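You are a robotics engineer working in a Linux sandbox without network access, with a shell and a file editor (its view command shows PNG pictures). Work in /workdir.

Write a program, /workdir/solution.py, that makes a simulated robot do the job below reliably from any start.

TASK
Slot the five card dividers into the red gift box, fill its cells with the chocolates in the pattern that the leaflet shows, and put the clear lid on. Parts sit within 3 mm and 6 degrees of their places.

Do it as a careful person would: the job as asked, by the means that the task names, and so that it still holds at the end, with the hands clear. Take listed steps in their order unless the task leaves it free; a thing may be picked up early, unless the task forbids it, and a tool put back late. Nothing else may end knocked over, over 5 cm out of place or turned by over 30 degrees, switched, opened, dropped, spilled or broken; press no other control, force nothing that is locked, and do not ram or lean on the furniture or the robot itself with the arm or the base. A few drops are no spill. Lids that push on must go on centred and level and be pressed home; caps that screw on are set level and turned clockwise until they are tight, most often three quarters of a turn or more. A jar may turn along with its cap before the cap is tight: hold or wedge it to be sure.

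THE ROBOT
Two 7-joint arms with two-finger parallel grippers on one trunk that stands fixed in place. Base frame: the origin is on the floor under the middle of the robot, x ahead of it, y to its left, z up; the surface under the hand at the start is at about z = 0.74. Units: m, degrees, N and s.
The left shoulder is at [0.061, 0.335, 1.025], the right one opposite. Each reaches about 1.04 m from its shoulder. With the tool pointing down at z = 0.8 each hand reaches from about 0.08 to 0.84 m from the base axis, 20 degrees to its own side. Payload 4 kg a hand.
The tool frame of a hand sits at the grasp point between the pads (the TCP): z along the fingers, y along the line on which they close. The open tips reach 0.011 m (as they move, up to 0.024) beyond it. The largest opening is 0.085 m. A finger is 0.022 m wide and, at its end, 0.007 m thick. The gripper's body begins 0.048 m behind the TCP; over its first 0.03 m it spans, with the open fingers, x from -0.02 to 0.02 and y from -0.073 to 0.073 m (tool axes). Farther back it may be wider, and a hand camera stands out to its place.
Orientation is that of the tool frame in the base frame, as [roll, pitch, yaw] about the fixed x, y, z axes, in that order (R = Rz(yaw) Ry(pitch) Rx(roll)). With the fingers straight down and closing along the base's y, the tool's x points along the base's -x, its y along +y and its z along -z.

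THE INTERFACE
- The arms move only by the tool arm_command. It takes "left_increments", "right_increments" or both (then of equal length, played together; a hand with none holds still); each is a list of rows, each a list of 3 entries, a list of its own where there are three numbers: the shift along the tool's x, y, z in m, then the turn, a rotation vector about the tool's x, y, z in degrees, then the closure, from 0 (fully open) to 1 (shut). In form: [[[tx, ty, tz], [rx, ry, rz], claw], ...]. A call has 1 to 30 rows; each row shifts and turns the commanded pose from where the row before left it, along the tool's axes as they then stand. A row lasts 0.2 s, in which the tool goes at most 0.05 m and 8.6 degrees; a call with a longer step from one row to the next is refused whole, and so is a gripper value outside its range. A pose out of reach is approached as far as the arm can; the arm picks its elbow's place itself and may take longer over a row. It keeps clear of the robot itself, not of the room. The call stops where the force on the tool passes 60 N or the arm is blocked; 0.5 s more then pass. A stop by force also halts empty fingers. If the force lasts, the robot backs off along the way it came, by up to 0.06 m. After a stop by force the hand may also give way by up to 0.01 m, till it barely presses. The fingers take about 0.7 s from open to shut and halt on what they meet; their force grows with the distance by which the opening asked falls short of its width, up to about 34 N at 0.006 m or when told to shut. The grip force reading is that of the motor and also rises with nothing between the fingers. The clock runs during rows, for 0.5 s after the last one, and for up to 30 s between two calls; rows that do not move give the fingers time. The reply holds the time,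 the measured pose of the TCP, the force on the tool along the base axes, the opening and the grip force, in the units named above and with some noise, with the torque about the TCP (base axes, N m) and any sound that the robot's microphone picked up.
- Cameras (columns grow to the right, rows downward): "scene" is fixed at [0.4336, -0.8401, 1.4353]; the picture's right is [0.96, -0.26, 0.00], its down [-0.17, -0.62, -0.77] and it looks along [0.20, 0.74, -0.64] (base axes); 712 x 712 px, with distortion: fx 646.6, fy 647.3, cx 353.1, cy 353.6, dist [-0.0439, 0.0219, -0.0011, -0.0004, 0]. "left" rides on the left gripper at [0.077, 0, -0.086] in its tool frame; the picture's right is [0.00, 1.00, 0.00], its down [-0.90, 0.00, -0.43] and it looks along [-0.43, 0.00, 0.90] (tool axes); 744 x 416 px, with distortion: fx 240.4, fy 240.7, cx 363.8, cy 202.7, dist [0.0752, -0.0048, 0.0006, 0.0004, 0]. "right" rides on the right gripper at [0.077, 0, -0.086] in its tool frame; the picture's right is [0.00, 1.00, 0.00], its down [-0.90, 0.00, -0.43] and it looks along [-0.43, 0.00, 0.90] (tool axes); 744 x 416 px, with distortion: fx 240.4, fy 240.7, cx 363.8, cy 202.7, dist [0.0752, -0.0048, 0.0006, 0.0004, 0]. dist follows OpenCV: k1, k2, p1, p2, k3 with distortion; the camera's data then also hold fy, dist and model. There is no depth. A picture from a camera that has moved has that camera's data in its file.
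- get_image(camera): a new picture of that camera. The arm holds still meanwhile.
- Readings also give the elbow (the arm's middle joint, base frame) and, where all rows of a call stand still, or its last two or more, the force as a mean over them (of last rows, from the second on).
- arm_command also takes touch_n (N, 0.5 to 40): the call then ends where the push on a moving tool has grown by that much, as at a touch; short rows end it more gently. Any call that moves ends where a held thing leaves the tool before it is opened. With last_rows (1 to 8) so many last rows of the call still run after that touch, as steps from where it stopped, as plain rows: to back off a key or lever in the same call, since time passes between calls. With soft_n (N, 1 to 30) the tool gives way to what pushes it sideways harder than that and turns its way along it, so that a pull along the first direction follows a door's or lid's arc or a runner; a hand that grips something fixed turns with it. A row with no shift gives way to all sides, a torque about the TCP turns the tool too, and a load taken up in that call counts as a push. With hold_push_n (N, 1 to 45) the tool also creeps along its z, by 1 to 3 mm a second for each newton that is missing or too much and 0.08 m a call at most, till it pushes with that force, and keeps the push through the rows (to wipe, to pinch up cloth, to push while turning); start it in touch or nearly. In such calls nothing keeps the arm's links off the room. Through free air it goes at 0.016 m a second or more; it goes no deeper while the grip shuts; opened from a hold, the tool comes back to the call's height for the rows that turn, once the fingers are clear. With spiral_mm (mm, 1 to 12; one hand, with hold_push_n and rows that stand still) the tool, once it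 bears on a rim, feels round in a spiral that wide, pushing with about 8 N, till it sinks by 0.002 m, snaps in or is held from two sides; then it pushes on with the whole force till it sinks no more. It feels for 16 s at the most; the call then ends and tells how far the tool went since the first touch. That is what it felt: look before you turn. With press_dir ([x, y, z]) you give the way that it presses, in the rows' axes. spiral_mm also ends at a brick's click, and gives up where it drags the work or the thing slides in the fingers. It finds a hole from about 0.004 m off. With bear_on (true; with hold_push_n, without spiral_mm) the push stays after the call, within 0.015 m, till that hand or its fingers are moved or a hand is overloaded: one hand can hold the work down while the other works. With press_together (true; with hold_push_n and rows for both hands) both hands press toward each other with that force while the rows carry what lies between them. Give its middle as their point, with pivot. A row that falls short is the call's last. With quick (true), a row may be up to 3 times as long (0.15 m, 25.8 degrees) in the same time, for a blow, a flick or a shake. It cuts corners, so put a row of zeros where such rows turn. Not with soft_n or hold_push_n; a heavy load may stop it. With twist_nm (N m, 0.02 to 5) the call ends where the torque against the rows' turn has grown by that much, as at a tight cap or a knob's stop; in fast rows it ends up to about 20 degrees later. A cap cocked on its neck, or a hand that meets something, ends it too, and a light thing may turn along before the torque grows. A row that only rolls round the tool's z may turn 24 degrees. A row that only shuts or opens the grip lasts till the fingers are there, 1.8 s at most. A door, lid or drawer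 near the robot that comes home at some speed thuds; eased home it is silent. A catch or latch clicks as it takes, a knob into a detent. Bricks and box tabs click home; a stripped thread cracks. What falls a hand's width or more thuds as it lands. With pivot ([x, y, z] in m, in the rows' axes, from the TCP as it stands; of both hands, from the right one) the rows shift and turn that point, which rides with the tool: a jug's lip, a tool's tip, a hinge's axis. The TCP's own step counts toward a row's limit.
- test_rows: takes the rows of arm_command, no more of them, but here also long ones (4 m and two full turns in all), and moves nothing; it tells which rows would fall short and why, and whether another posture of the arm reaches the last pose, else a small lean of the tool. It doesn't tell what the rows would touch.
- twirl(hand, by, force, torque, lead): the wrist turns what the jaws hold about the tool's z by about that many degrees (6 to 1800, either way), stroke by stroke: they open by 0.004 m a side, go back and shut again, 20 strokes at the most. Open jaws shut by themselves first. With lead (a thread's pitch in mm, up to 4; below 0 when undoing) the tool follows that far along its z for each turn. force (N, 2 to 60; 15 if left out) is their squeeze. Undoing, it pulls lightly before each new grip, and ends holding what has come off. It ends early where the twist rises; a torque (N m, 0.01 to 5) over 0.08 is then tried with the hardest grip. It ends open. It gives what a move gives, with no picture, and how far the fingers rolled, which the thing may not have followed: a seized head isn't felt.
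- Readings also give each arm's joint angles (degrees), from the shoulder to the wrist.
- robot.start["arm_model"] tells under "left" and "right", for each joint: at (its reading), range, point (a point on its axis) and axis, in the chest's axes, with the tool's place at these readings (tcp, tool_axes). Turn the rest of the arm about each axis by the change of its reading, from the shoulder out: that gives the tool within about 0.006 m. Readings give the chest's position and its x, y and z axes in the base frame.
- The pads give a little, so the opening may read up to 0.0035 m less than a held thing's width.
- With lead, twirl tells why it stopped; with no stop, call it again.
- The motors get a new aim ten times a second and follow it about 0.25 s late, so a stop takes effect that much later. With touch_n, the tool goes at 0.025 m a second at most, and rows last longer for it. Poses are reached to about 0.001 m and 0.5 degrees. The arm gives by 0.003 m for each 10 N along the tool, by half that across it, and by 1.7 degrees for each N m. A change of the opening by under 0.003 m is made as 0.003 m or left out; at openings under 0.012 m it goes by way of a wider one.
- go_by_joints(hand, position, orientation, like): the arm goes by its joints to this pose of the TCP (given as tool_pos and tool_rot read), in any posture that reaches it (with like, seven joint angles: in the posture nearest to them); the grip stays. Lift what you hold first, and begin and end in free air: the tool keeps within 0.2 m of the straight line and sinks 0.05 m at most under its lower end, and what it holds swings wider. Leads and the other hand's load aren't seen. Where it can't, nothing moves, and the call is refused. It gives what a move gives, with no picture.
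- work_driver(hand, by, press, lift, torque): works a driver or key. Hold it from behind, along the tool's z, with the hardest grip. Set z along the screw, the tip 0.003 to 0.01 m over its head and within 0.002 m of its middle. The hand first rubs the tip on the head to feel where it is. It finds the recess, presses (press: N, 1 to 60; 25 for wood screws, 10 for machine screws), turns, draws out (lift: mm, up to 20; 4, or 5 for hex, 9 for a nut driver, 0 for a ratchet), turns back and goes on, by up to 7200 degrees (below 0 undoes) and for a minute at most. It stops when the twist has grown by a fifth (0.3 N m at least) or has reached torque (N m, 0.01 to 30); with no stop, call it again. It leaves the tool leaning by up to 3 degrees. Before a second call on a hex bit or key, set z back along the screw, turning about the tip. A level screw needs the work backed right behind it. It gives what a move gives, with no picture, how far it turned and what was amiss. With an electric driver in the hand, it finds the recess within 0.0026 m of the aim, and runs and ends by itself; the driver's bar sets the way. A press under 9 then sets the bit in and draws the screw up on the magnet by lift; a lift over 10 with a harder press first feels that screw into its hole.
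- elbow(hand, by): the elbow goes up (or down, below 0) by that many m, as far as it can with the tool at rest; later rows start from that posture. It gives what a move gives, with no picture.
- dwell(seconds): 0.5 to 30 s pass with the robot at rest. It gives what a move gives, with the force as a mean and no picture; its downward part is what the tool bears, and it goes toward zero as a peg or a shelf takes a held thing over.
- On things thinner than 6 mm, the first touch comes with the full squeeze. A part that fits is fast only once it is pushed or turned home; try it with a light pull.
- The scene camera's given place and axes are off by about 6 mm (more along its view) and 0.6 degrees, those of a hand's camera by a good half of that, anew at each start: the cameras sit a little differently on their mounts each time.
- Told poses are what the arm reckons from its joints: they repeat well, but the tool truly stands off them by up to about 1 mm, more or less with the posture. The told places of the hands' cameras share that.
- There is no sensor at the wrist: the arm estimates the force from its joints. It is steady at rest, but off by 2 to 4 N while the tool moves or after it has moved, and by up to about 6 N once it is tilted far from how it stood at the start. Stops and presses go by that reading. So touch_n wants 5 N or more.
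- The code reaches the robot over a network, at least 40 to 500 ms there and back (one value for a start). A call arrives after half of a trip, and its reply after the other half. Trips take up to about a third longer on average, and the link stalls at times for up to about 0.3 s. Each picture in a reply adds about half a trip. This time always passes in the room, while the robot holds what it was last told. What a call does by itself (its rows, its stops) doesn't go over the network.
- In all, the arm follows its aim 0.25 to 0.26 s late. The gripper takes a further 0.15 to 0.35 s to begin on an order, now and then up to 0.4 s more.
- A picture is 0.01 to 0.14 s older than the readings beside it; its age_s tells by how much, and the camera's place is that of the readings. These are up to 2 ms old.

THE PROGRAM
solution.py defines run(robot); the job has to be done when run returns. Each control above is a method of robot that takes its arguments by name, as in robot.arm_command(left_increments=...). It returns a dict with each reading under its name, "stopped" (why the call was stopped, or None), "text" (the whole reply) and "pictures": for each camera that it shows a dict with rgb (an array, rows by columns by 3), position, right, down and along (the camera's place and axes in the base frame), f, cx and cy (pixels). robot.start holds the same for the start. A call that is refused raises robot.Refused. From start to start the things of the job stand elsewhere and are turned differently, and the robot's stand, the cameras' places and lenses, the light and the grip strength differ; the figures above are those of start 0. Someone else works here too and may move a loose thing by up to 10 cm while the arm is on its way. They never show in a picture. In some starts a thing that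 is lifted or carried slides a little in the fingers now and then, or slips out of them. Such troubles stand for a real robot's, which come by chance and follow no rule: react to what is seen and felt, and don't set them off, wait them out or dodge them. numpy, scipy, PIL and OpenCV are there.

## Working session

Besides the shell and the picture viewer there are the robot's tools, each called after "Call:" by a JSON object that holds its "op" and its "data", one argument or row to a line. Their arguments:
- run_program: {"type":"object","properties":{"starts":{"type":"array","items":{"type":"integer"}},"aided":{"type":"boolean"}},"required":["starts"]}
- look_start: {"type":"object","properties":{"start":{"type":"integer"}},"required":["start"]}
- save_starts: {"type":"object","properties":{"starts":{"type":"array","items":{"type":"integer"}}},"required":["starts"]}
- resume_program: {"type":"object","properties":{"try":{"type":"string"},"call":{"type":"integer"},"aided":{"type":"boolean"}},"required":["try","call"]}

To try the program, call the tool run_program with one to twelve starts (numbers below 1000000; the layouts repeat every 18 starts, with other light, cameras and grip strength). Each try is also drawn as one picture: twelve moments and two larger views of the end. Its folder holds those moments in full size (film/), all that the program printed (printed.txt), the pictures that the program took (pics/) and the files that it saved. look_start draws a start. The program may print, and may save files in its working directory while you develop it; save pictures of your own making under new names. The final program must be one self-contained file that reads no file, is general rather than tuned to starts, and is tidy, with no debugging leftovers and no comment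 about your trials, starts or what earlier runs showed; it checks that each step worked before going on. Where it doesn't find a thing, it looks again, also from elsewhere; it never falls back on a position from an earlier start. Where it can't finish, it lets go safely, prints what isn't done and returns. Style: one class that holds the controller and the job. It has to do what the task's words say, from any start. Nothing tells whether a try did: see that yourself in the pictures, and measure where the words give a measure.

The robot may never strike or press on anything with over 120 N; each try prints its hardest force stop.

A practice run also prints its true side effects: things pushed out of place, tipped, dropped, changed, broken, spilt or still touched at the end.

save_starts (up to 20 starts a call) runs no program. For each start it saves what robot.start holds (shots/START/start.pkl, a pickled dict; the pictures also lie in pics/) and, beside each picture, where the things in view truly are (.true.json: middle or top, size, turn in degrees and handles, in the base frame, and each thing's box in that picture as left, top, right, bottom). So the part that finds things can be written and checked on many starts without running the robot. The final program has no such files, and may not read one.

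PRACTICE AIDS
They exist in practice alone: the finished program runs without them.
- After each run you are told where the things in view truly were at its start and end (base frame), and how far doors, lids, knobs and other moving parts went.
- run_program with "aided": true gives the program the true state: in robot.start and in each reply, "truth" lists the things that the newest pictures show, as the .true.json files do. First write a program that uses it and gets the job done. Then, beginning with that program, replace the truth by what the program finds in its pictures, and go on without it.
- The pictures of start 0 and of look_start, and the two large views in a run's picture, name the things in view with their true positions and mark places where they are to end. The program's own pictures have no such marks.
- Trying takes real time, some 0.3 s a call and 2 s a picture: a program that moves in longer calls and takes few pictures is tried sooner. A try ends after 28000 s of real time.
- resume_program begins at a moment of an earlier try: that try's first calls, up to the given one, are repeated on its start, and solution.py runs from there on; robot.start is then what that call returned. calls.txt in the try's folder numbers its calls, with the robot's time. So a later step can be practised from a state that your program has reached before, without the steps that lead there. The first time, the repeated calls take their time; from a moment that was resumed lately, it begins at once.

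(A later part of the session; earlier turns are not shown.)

```bash
cd /workdir; ls runs/002_start0 runs/002_start0/pics runs/002_start0/film; head -c 7000 runs/002_start0/printed.txt | cut -c1-400; head -20 runs/002_start0/calls.txt
```

```text
runs/002_start0:
calls.txt
film
film.png
pics
printed.txt
shots.pkl
solution.py

runs/002_start0/film:
00_0s.png
01_6s.png
02_12s.png
03_12s.png
04_18s.png
05_25s.png
06_30s.png
07_37s.png
08_43s.png
09_43s.png
10_45s.png
11_45s.png

runs/002_start0/pics:
000_left.json
000_left.png
000_right.json
000_right.png
000_scene.json
000_scene.png
003_left.json
003_left.png
005_left.json
005_left.png
008_left.json
008_left.png
011_left.json
011_left.png
014_left.json
014_left.png
018_left.json
018_left.png
020_left.json
020_left.png
022_left.json
022_left.png
025_left.json
025_left.png
029_left.json
029_left.png
031_left.json
031_left.png
035_right.json
035_right.png
037_right.json
037_right.png
039_right.json
039_right.png
043_right.json
043_right.png
044_scene.json
044_scene.png
[{'name': 'red gift box', 'centre': [0.578, 0.036, 0.751], 'size': [0.181, 0.141, 0.022], 'yaw': 180.0, 'tilt': 0, 'foot_top_z': [0.74, 0.762]}, {'name': 'long card divider', 'centre': [0.621, 0.327, 0.756], 'size': [0.158, 0.002, 0.016], 'yaw': -98.0, 'tilt': 0, 'foot_top_z': [0.748, 0.764]}, {'name': 'long card divider', 'centre': [0.558, 0.335, 0.756], 'size': [0.158, 0.002, 0.016], 'yaw': -98.
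right move [ 0.45 -0.35  1.  ] err mm [-0.1  0.8  0.8] deg [ 0.1 -0.2  0. ] F [2.8, 0.3, 0.2] t 1.6 J [-43.2, 22.4, -55.4, 98.0, 19.4, 69.8, 163.1] open 0.0853 0.0
t: 1.6
left_tool_pos: [0.442, 0.1245, 1.0439]
left_tool_rot: [180.0, -0.1, 179.9]
left_ft_force: [-0.6, -0.6, 0.0]
left_torque: [-0.05, -0.21, 0.21]
left_opening: 0.0853
left_grasp_force: 0.0
left_joint angles: [7.5, 20.4, -29.5, 84.8, 10.1, 77.5, 142.5]
left_elbow: [0.2031, 0.317, 1.4201]
right_tool_pos: [0.4499, -0.3492, 1.0008]
right_tool_rot: [179.9, 0.2, 180.0]
right_ft_force: [2.8, 0.3, 0.2]
right_torque: [-0.04, 0.26, -0.01]
right_opening: 0.0853
right_grasp_force: 0.0
right_joint angles: [-43.2, 22.4, -55.4, 98.0, 19.4, 69.8, 163.1]
right_elbow: [0.1679, -0.442, 1.4158]
right joints allow a turn about the tool's z of: [360.0, -60.0]
chest position: [-0.0001, 0.0, 1.0248]
chest axes: [[1.0, -0.0001, 0.0001], [0.0001, 1.0, 0.0], [-0.0001, 0.0, 1.0]]
dict_keys(['stopped', 'text', 't', 'left_tool_pos', 'left_tool_rot', 'left_ft_force', 'left_torque', 'left_opening', 'left_grasp_force', 'left_joint angles', 'left_elbow', 'right_tool_pos', 'right_tool_rot', 'right_ft_force', 'right_torque', 'right_opening', 'right_grasp_force', 'right_joint angles', 'right_elbow', "right joints allow a turn about the tool's z of", 'chest position', 'chest axes', 
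left move [0.6   0.036 0.88 ] err mm [ 0.  -0.2 -0.5] deg [ 0.1  0.1 -0.1] F [-0.7, 0.2, -1.0] t 3.7 J [18.1, 52.1, -24.3, 59.9, 19.9, 71.9, 140.1] open 0.0853 0.1
shot 0 left box ['stopped', 'text', 'taken', 'truth', 'pictures']
left move [0.6   0.036 0.8  ] err mm [0.4 0.  0.7] deg [ 0.  -0.  -0.1] F [-0.3, 0.3, -1.3] t 4.8 J [18.1, 57.2, -23.1, 64.8, 21.9, 62.1, 138.3] open 0.0853 0.1
shot 1 left box low 
left move [0.66  0.036 0.8  ] err mm [-0.5  0.2 -0.4] deg [ 0.   0.1 -0.1] F [-1.7, -0.3, -0.8] t 6.0 J [18.3, 64.7, -23.2, 47.2, 21.9, 71.5, 144.2] open 0.0853 0.0
shot 2 left box low far 
left move [0.6   0.036 0.82 ] err mm [ 0.7 -0.4 -0.1] deg [ 0.  -0.3  0.4] F [0.3, -0.5, -2.9] t 7.9 J [17.9, 55.6, -23.7, 64.3, 21.9, 63.9, 137.9] open 0.0853 0.1
left move [0.578 0.06  0.8  ] err mm [-0.2 -0.1  0.6] deg [ 0.1 -0.  -0.2] F [0.6, -1.6, -1.2] t 10.9 J [26.5, 51.0, -1.9, 74.0, 1.9, 55.1, 61.4] open 0.0853 0.1
shot 3 left box side 
left move [0.655 0.06  0.785] err mm [ 0.2  0.1 -1.1] deg [-0.3  0.4 -0. ] F [0.2, -0.3, -1.5] t 12.0 J [23.1, 61.5, -2.4, 53.4, 1.9, 65.3, 64.9] open 0.0853 0.1
shot 4 left box side slot 
left move [0.6  0.1  0.88] err mm [-0.6 -0.2 -0.3] deg [ 0.1 -0.5  0.2] F [-0.5, -0.7, -2.1] t 15.8 J [11.7, 47.7, -23.4, 68.9, 19.0, 66.7, 144.3] open 0.0853 0.0
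left move [0.56  0.335 0.88 ] err mm [-0.1 -0.2 -0.2] deg [ 0.2 -0.1  0. ] F [-1.7, 0.6, -1.0] t 18.3 J [-15.8, 37.8, -24.9, 89.2, 18.2, 56.9, 165.5] open 0.0853 0.1
shot 5 left rack 
left move [0.52 0.34 0.8 ] err mm [0.3 0.7 0. ] deg [-0.06  0.31  0.  ] F [-0.6, 1.5, -0.7] t 20.4 J [-22.9, 44.1, -33.6, 101.1, 32.8, 45.2, 161.0] open 0.0853 0.1
shot 6 left rack low 
left move [0.62  0.327 0.8  ] err mm [-0.4 -0.9 -0.2] deg [-0.3   0.04 -0.1 ] F [-2.0, -2.1, -2.2] t 21.6 J [-17.6, 53.5, -33.9, 79.4, 32.0, 56.9, 165.0] open 0.0853 0.0
shot 7 left rack low 2 
left move [0.558 0.335 0.82 ] err mm [-0.1 -0.3  1. ] deg [ 0.06 -0.31  0.2 ] F [-0.4, -1.0, -1.3] t 24.7 J [-8.5, 40.7, -12.5, 93.6, 11.3, 46.6, 89.0] open 0.0853 0.0
shot 8 left rack along 
left move [0.56  0.335 0.9  ] err mm [0.7 0.7 0.2] deg [0.2 0.  0. ] F [-2.2, 0.9, -2.0] t 27.5 J [-22.1, 38.9, -36.1, 87.1, 25.0, 62.1, 160.2] open 0.0853 0.0
left move [0.78 0.16 0.88] err mm [-20.8  14.3   0.4] deg [-0.1  0.  -0. ] F [0.2, -1.3, -1.1] t 30.4 J [12.1, 76.8, -29.2, 1.8, 28.9, 101.6, 166.9] open 0.0853 0.0
shot 9 left lid 
left move [0.78 0.16 0.82] err mm [-15.4   9.8  40.8] deg [-0.2 -0.5 -0. ] F [0.9, 0.8, 0.0] t 31.6 J [11.8, 77.4, -29.0, 4.5, 28.5, 98.1, 165.9] open 0.0853 0.1
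shot 10 left lid low 
left move [0.5  0.35 1.  ] err mm [0.4 0.4 0.5] deg [ 0.1 -0.1 -0.1] F [1.6, -0.4, -0.5] t 34.8 J [-29.8, 25.4, -40.2, 89.1, 17.0, 71.7, 167.1] open 0.0853 0.0
right move [ 0.6  -0.25  0.92] err mm [ 0.1 -0.4  0.2] deg [ 0. -0. -0.] F [1.1, 1.0, 0.6] t 37.1 J [-14.4, 45.5, -44.7, 74.8, 31.8, 72.1, 148.9] open 0.0853 0.0
shot 11 right chocs 
right move [ 0.6  -0.36  0.81] err mm [0.1 1.5 0.7] deg [ 0. -0. -0.] F [1.5, 0.2, 1.6] t 39.3 J [-25.0, 52.8, -40.9, 83.4, 37.9, 58.1, 155.0] open 0.0853 0.2
shot 12 right chocs low 
right move [ 0.49 -0.13  0.79] err mm [ 0.4 -0.8 -0.7] deg [-0.2 -0.1 -0.1] F [1.5, -0.4, 1.4] t 41.4 J [1.4, 47.8, -37.9, 98.9, 38.8, 47.
1 1.6 s arm_command
2 3.7 s arm_command
3 3.8 s get_image
4 4.8 s arm_command
5 4.8 s get_image
6 6.0 s arm_command
7 6.2 s get_image
8 7.9 s arm_command
9 10.9 s arm_command
10 10.9 s get_image
11 12.0 s arm_command
12 12.1 s get_image
13 15.8 s arm_command
14 18.3 s arm_command
15 18.4 s get_image
16 20.4 s arm_command
17 20.4 s get_image
18 21.6 s arm_command
19 21.7 s get_image
20 24.7 s arm_command
```

View /workdir/runs/002_start0/film.png

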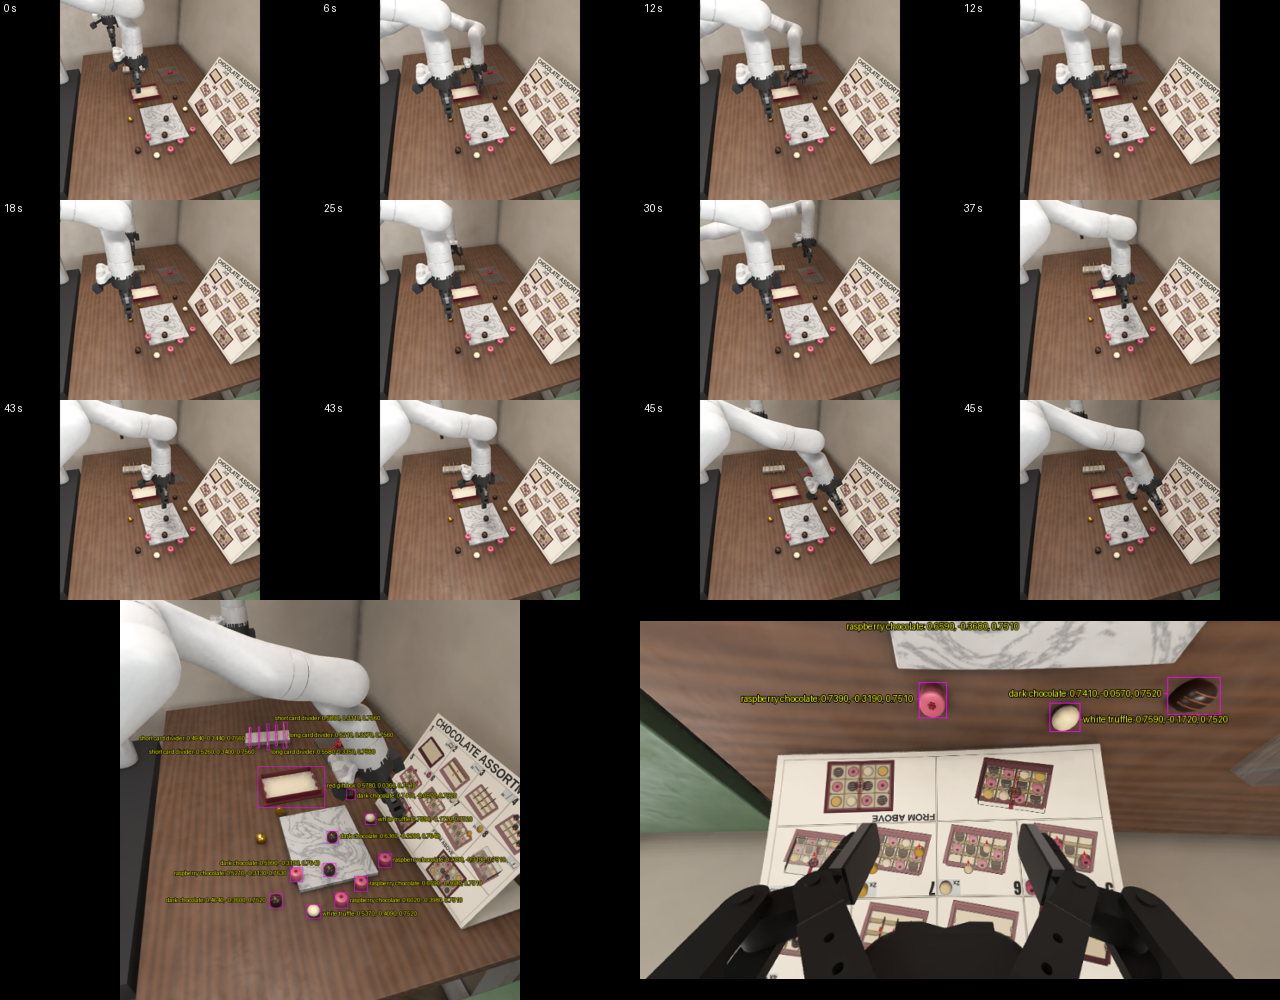

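```bash
cd /workdir; cat > dev/mont.py <<'EOF'
import sys,cv2,numpy as np
# mont.py out cols scale files...
out,cols,sc=sys.argv[1],int(sys.argv[2]),float(sys.argv[3])
ims=[]
for f in sys.argv[4:]:
    crop=None
    if '@' in f: f,c=f.split('@'); crop=[int(x) for x in c.split(',')]
    im=cv2.imread(f)
    if crop: im=im[crop[1]:crop[3],crop[0]:crop[2]]
    im=cv2.resize(im,None,fx=sc,fy=sc,interpolation=cv2.INTER_CUBIC if sc>=1 else cv2.INTER_AREA)
    cv2.putText(im,f.split('/')[-1][:-4],(5,16),0,0.55,(0,255,0),1); ims.append(im)
H=max(i.shape[0] for i in ims);W=max(i.shape[1] for i in ims)
ims=[cv2.copyMakeBorder(i,0,H-i.shape[0],0,W-i.shape[1],0) for i in ims]
while len(ims)%cols: ims.append(np.zeros_like(ims[0]))
cv2.imwrite(out,np.vstack([np.hstack(ims[k:k+cols]) for k in range(0,len(ims),cols)]))
EOF
P=runs/002_start0/pics; python3 dev/mont.py v/a.jpg 2 1.3 $P/003_left.png $P/005_left.png $P/008_left.png $P/011_left.png $P/014_left.png $P/018_left.png;  python3 dev/mont.py v/b.jpg 2 1.3 $P/020_left.png $P/022_left.png $P/025_left.png $P/031_left.png $P/037_right.png $P/039_right.png
```

```text
(no output)
```

View /workdir/v/a.jpg

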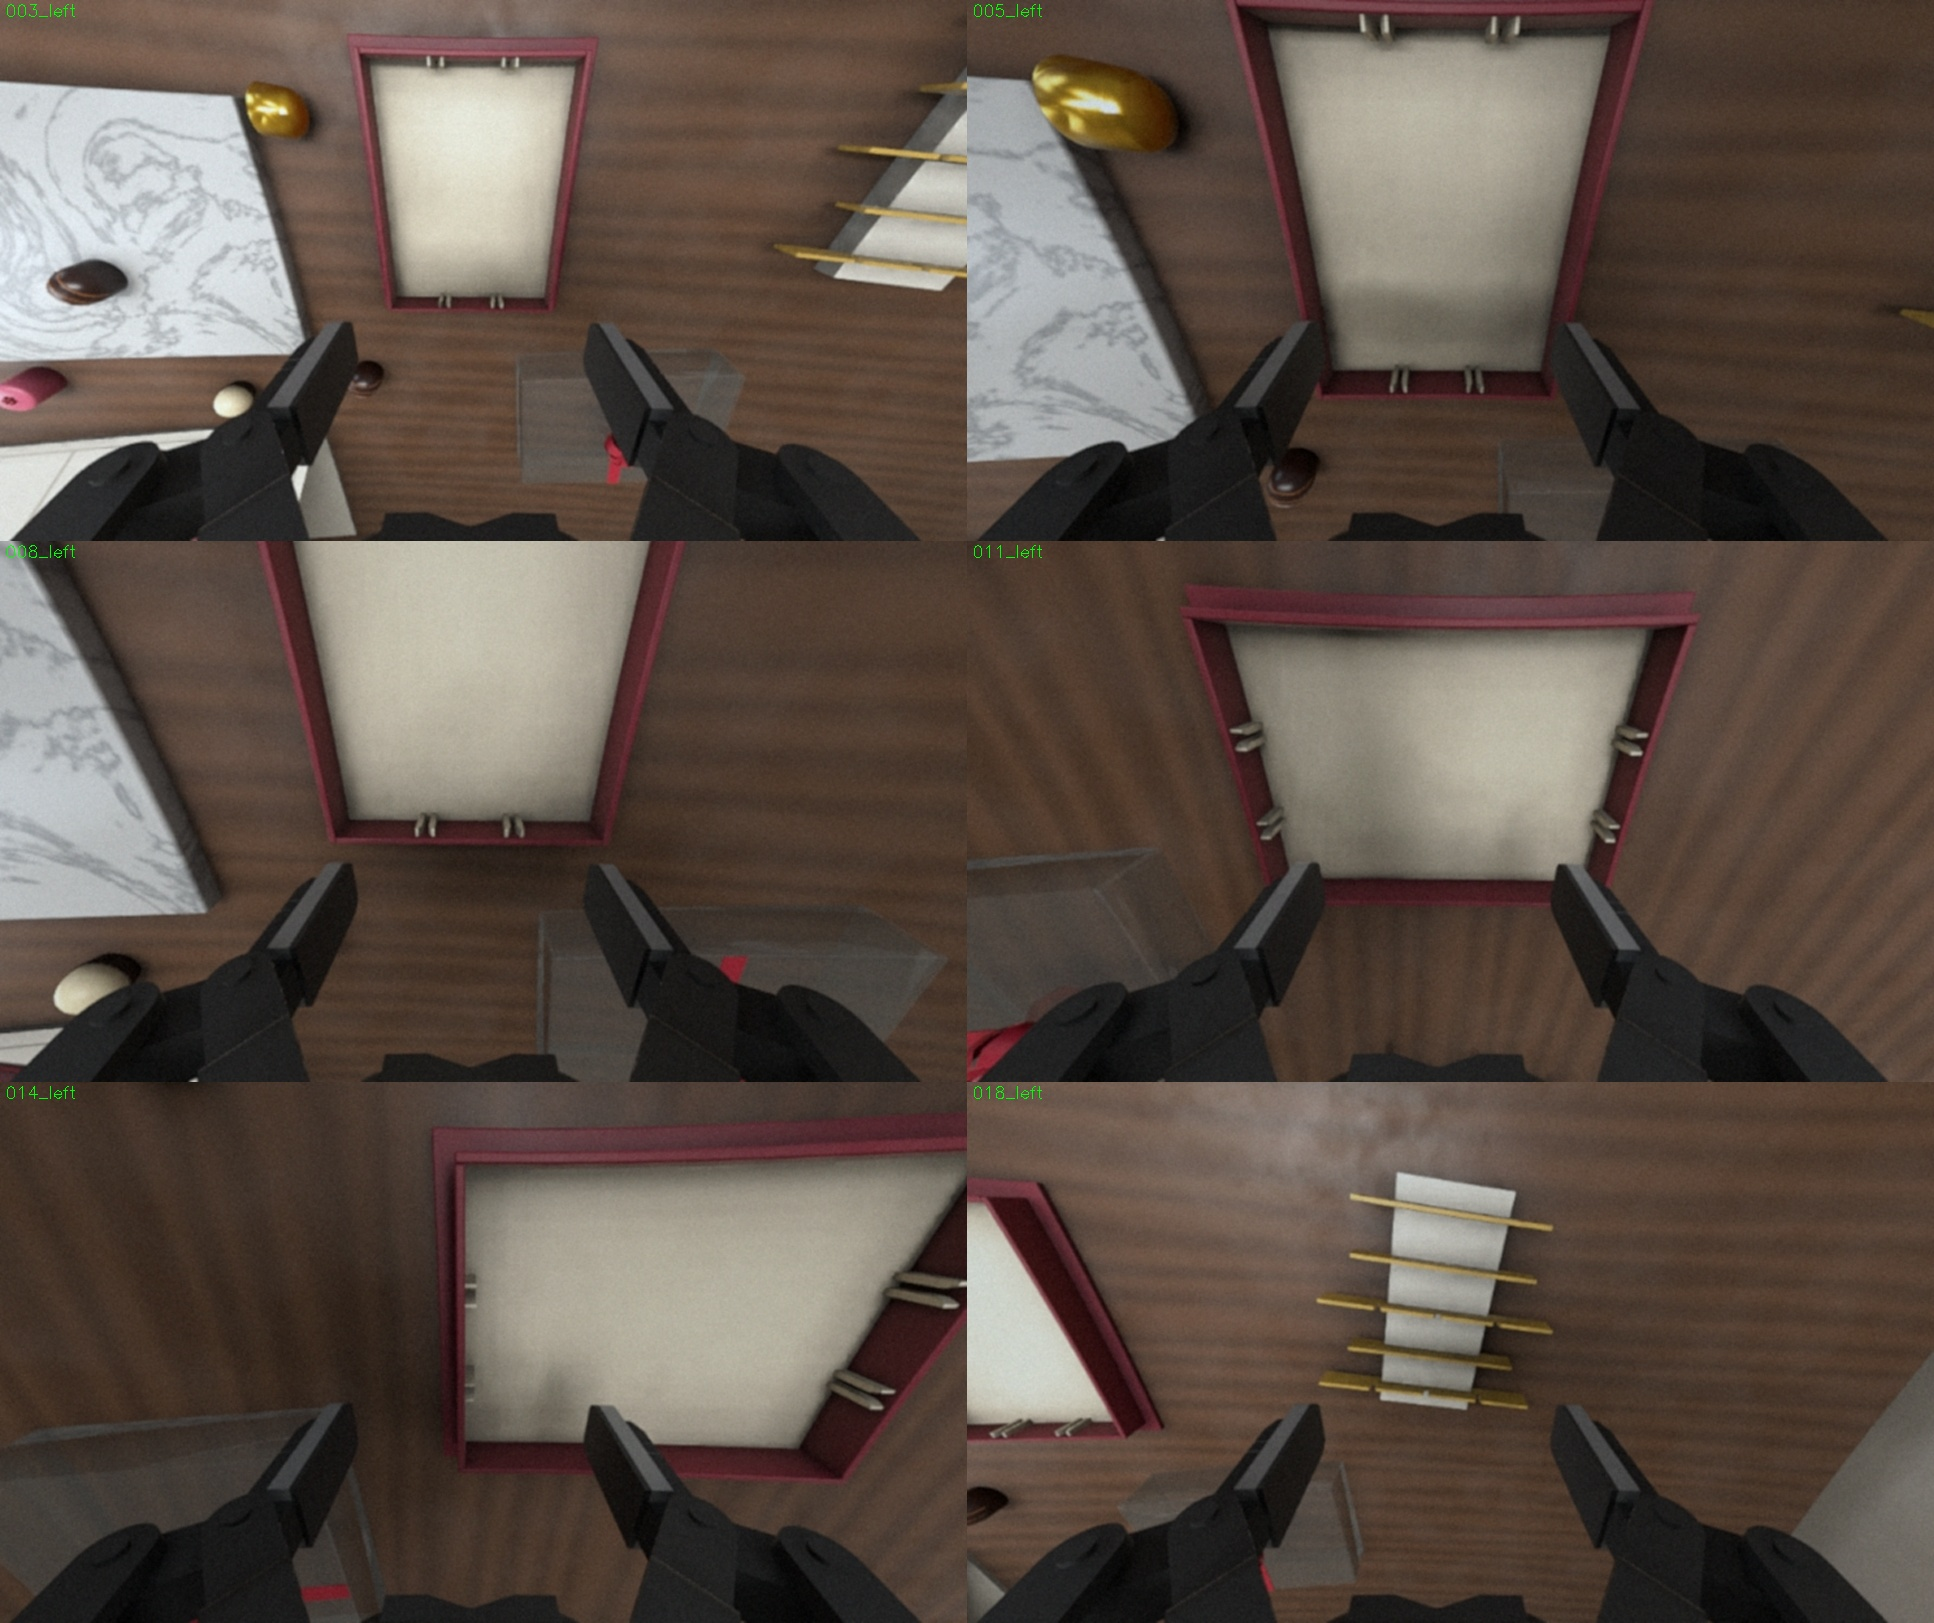

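View /workdir/v/b.jpg

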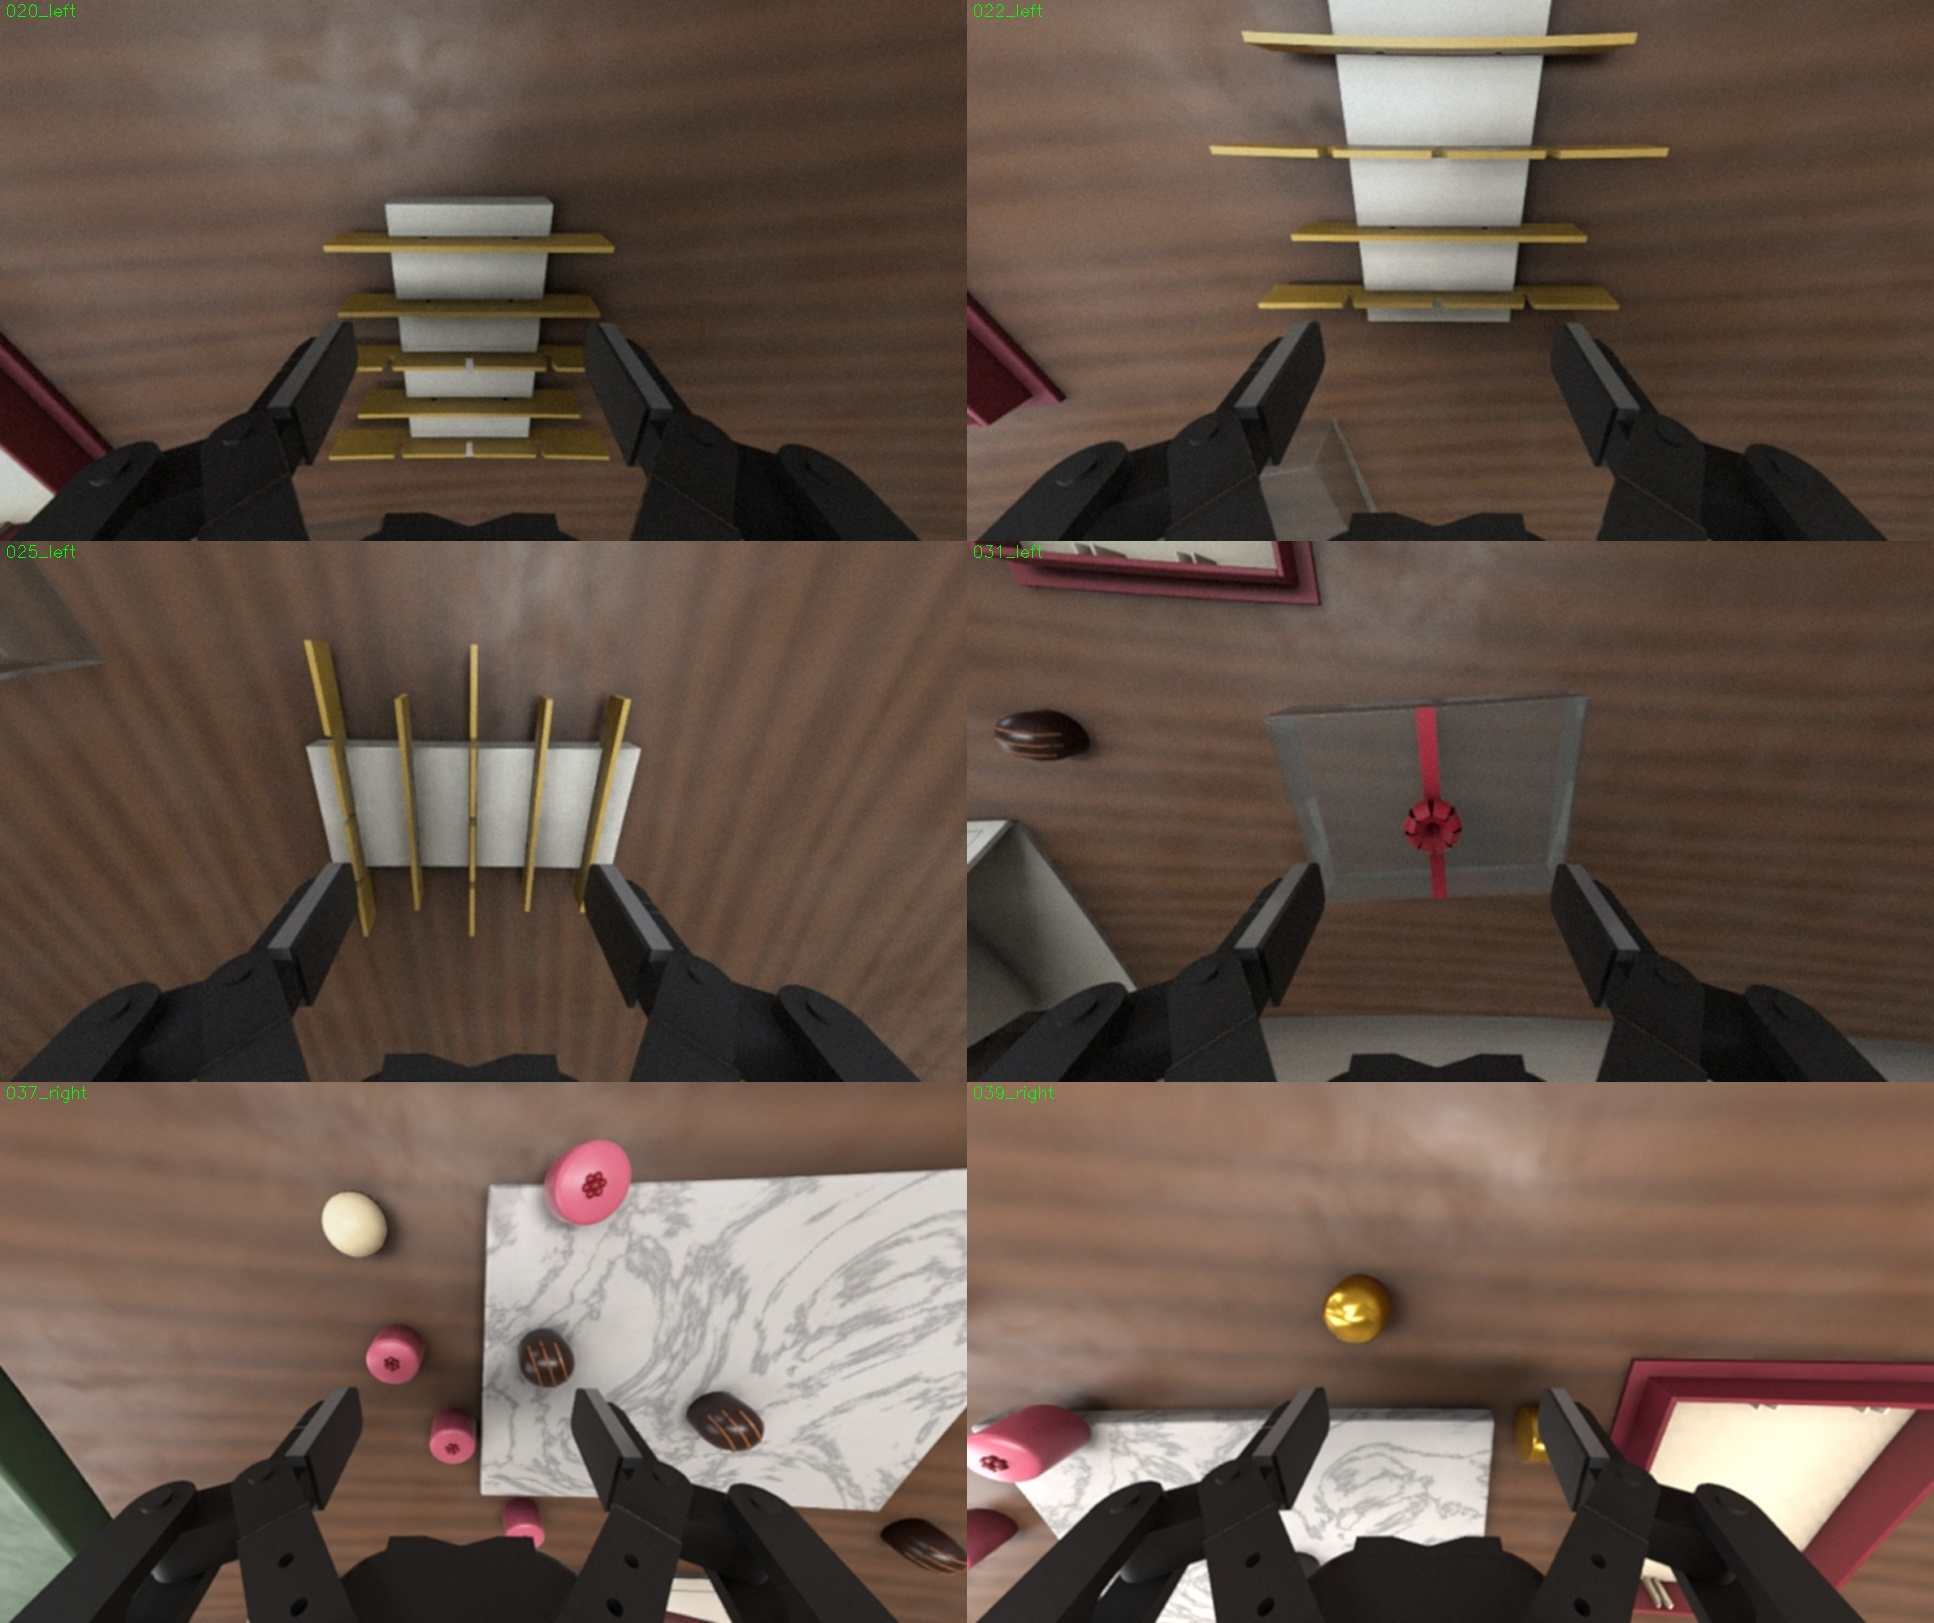

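```bash
cd /workdir; P=runs/002_start0/pics; python3 dev/mont.py v/a.jpg 3 5 $P/014_left.png@620,120,744,270 $P/008_left.png@300,170,424,260 $P/005_left.png@280,0,404,60 $P/022_left.png@220,160,344,260 $P/022_left.png@300,90,424,260 $P/031_left.png@300,170,424,280;
python3 dev/mont.py v/b.jpg 3 5 shots/11/pics/000_scene.png@270,380,400,500 shots/11/pics/000_scene.png@390,430,520,540 shots/11/pics/000_scene.png@330,270,460,400 shots/11/pics/000_scene.png@210,270,340,400 shots/10/pics/000_scene.png@260,380,390,540 shots/10/pics/000_scene.png@370,280,500,400
```

```text
(no output)
```

View /workdir/v/a.jpg

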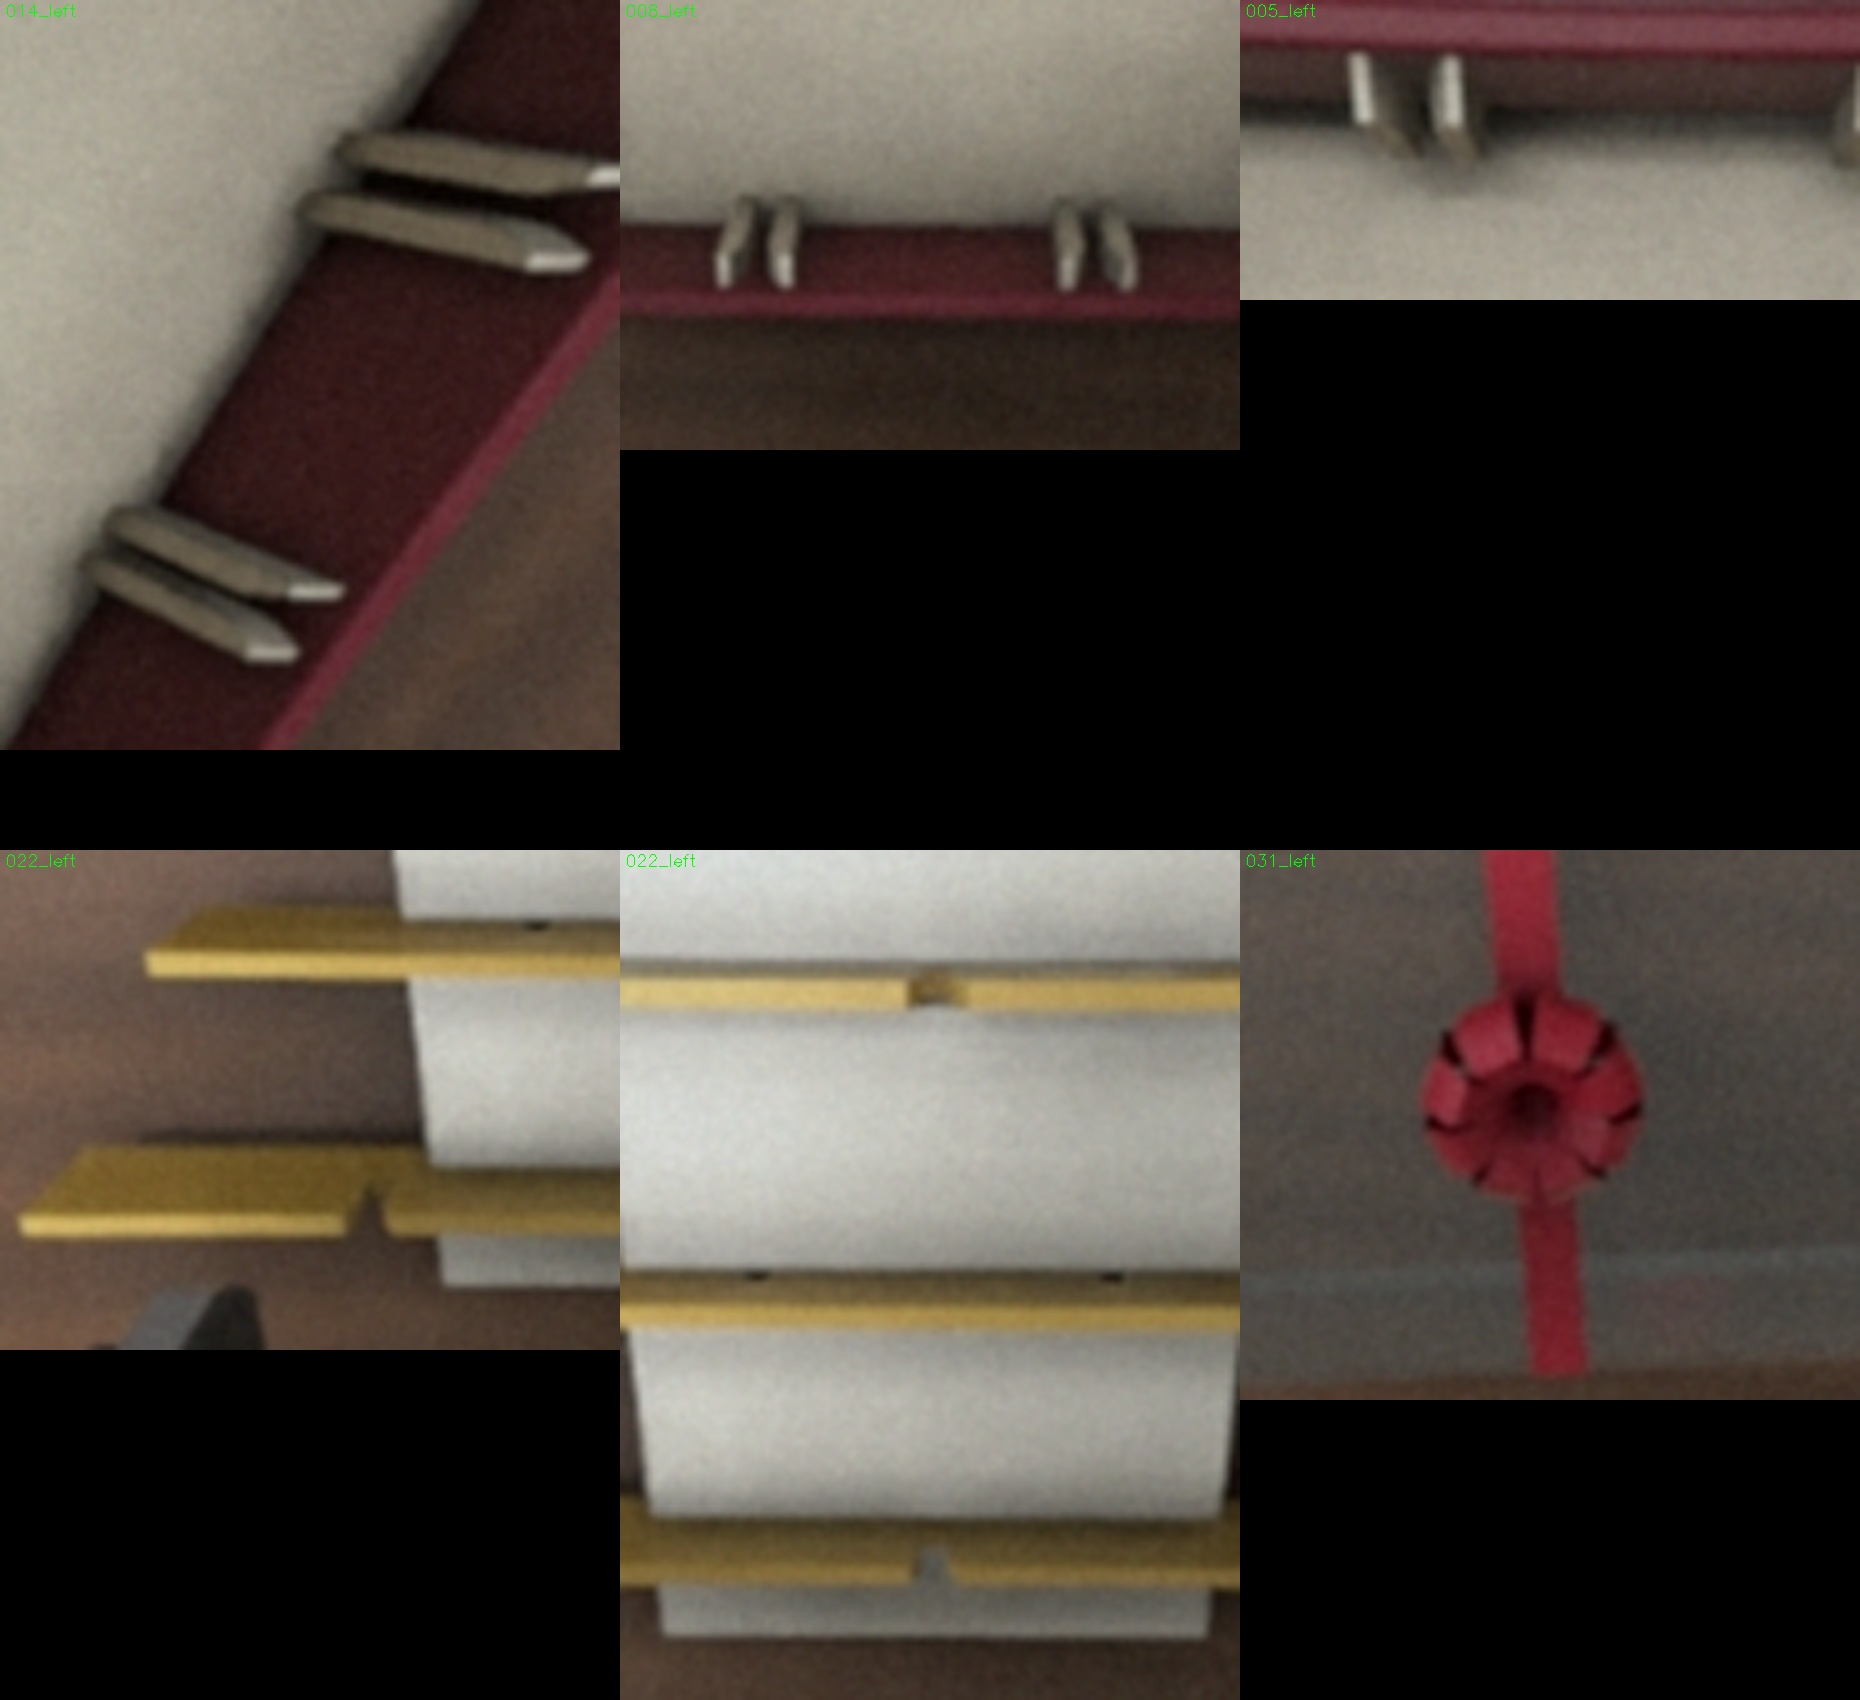

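View /workdir/v/b.jpg

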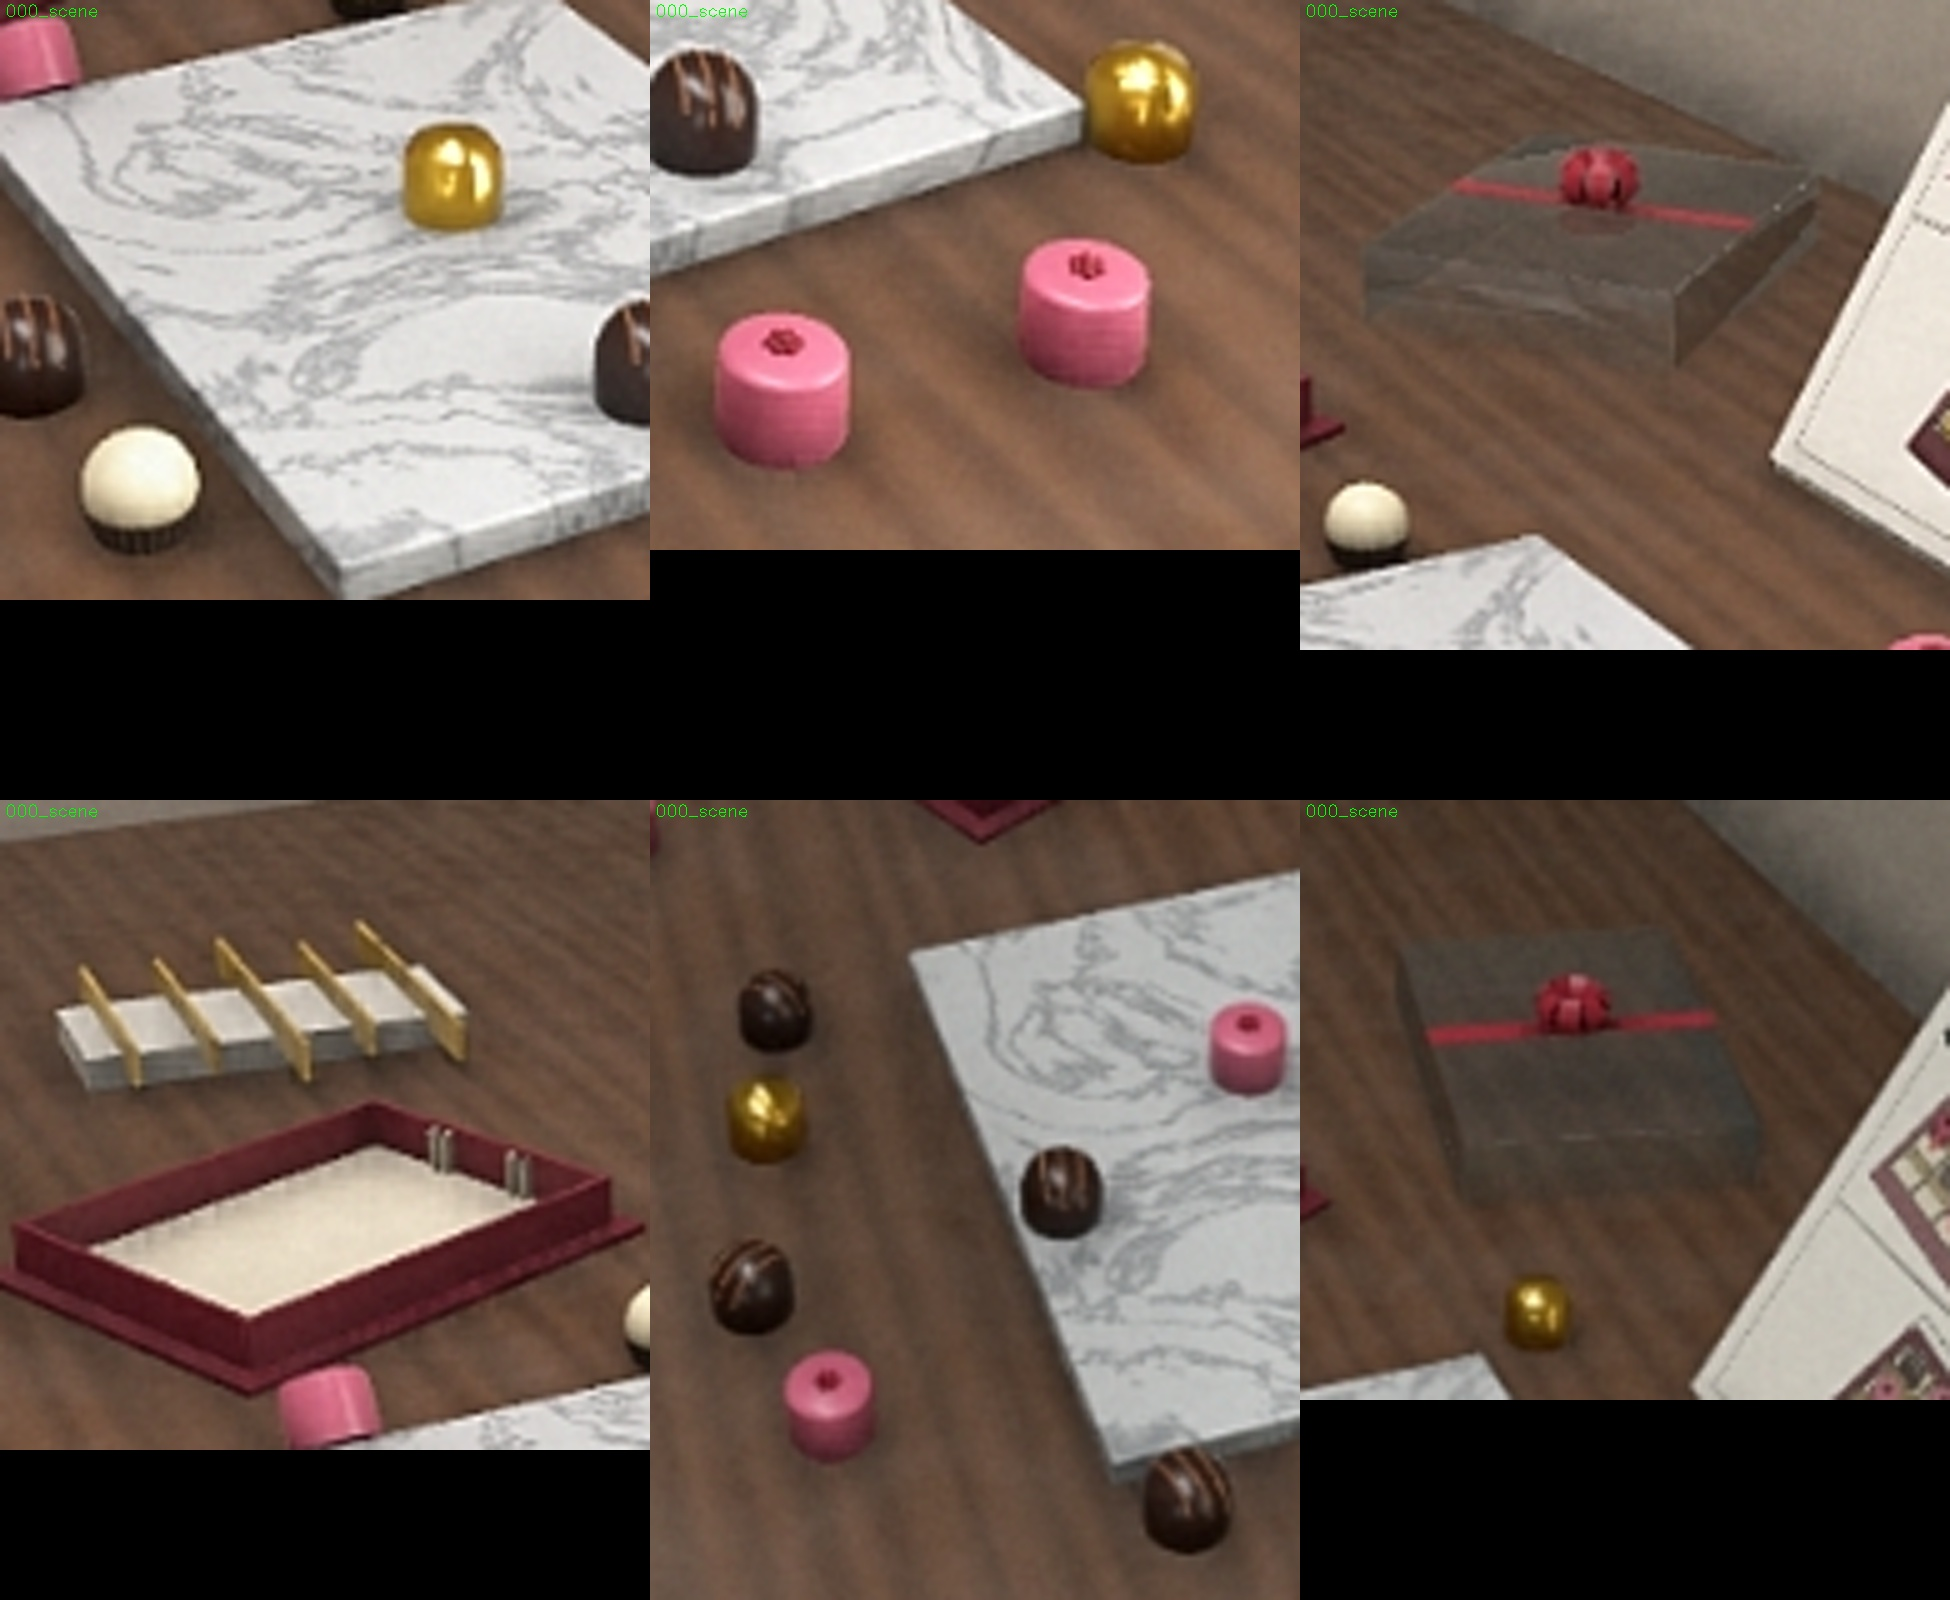

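Call:
{"op": "save_starts", "data": {
  "starts": [18,19,29,37,47,500001]
}}

```text
shots/18: start.pkl, pics/000_scene.true.json, pics/000_right.true.json, pics/000_left.true.json
shots/19: start.pkl, pics/000_scene.true.json, pics/000_right.true.json, pics/000_left.true.json
shots/29: start.pkl, pics/000_scene.true.json, pics/000_right.true.json, pics/000_left.true.json
shots/37: start.pkl, pics/000_scene.true.json, pics/000_right.true.json, pics/000_left.true.json
shots/47: start.pkl, pics/000_scene.true.json, pics/000_right.true.json, pics/000_left.true.json
shots/500001: start.pkl, pics/000_scene.true.json, pics/000_right.true.json, pics/000_left.true.json
```

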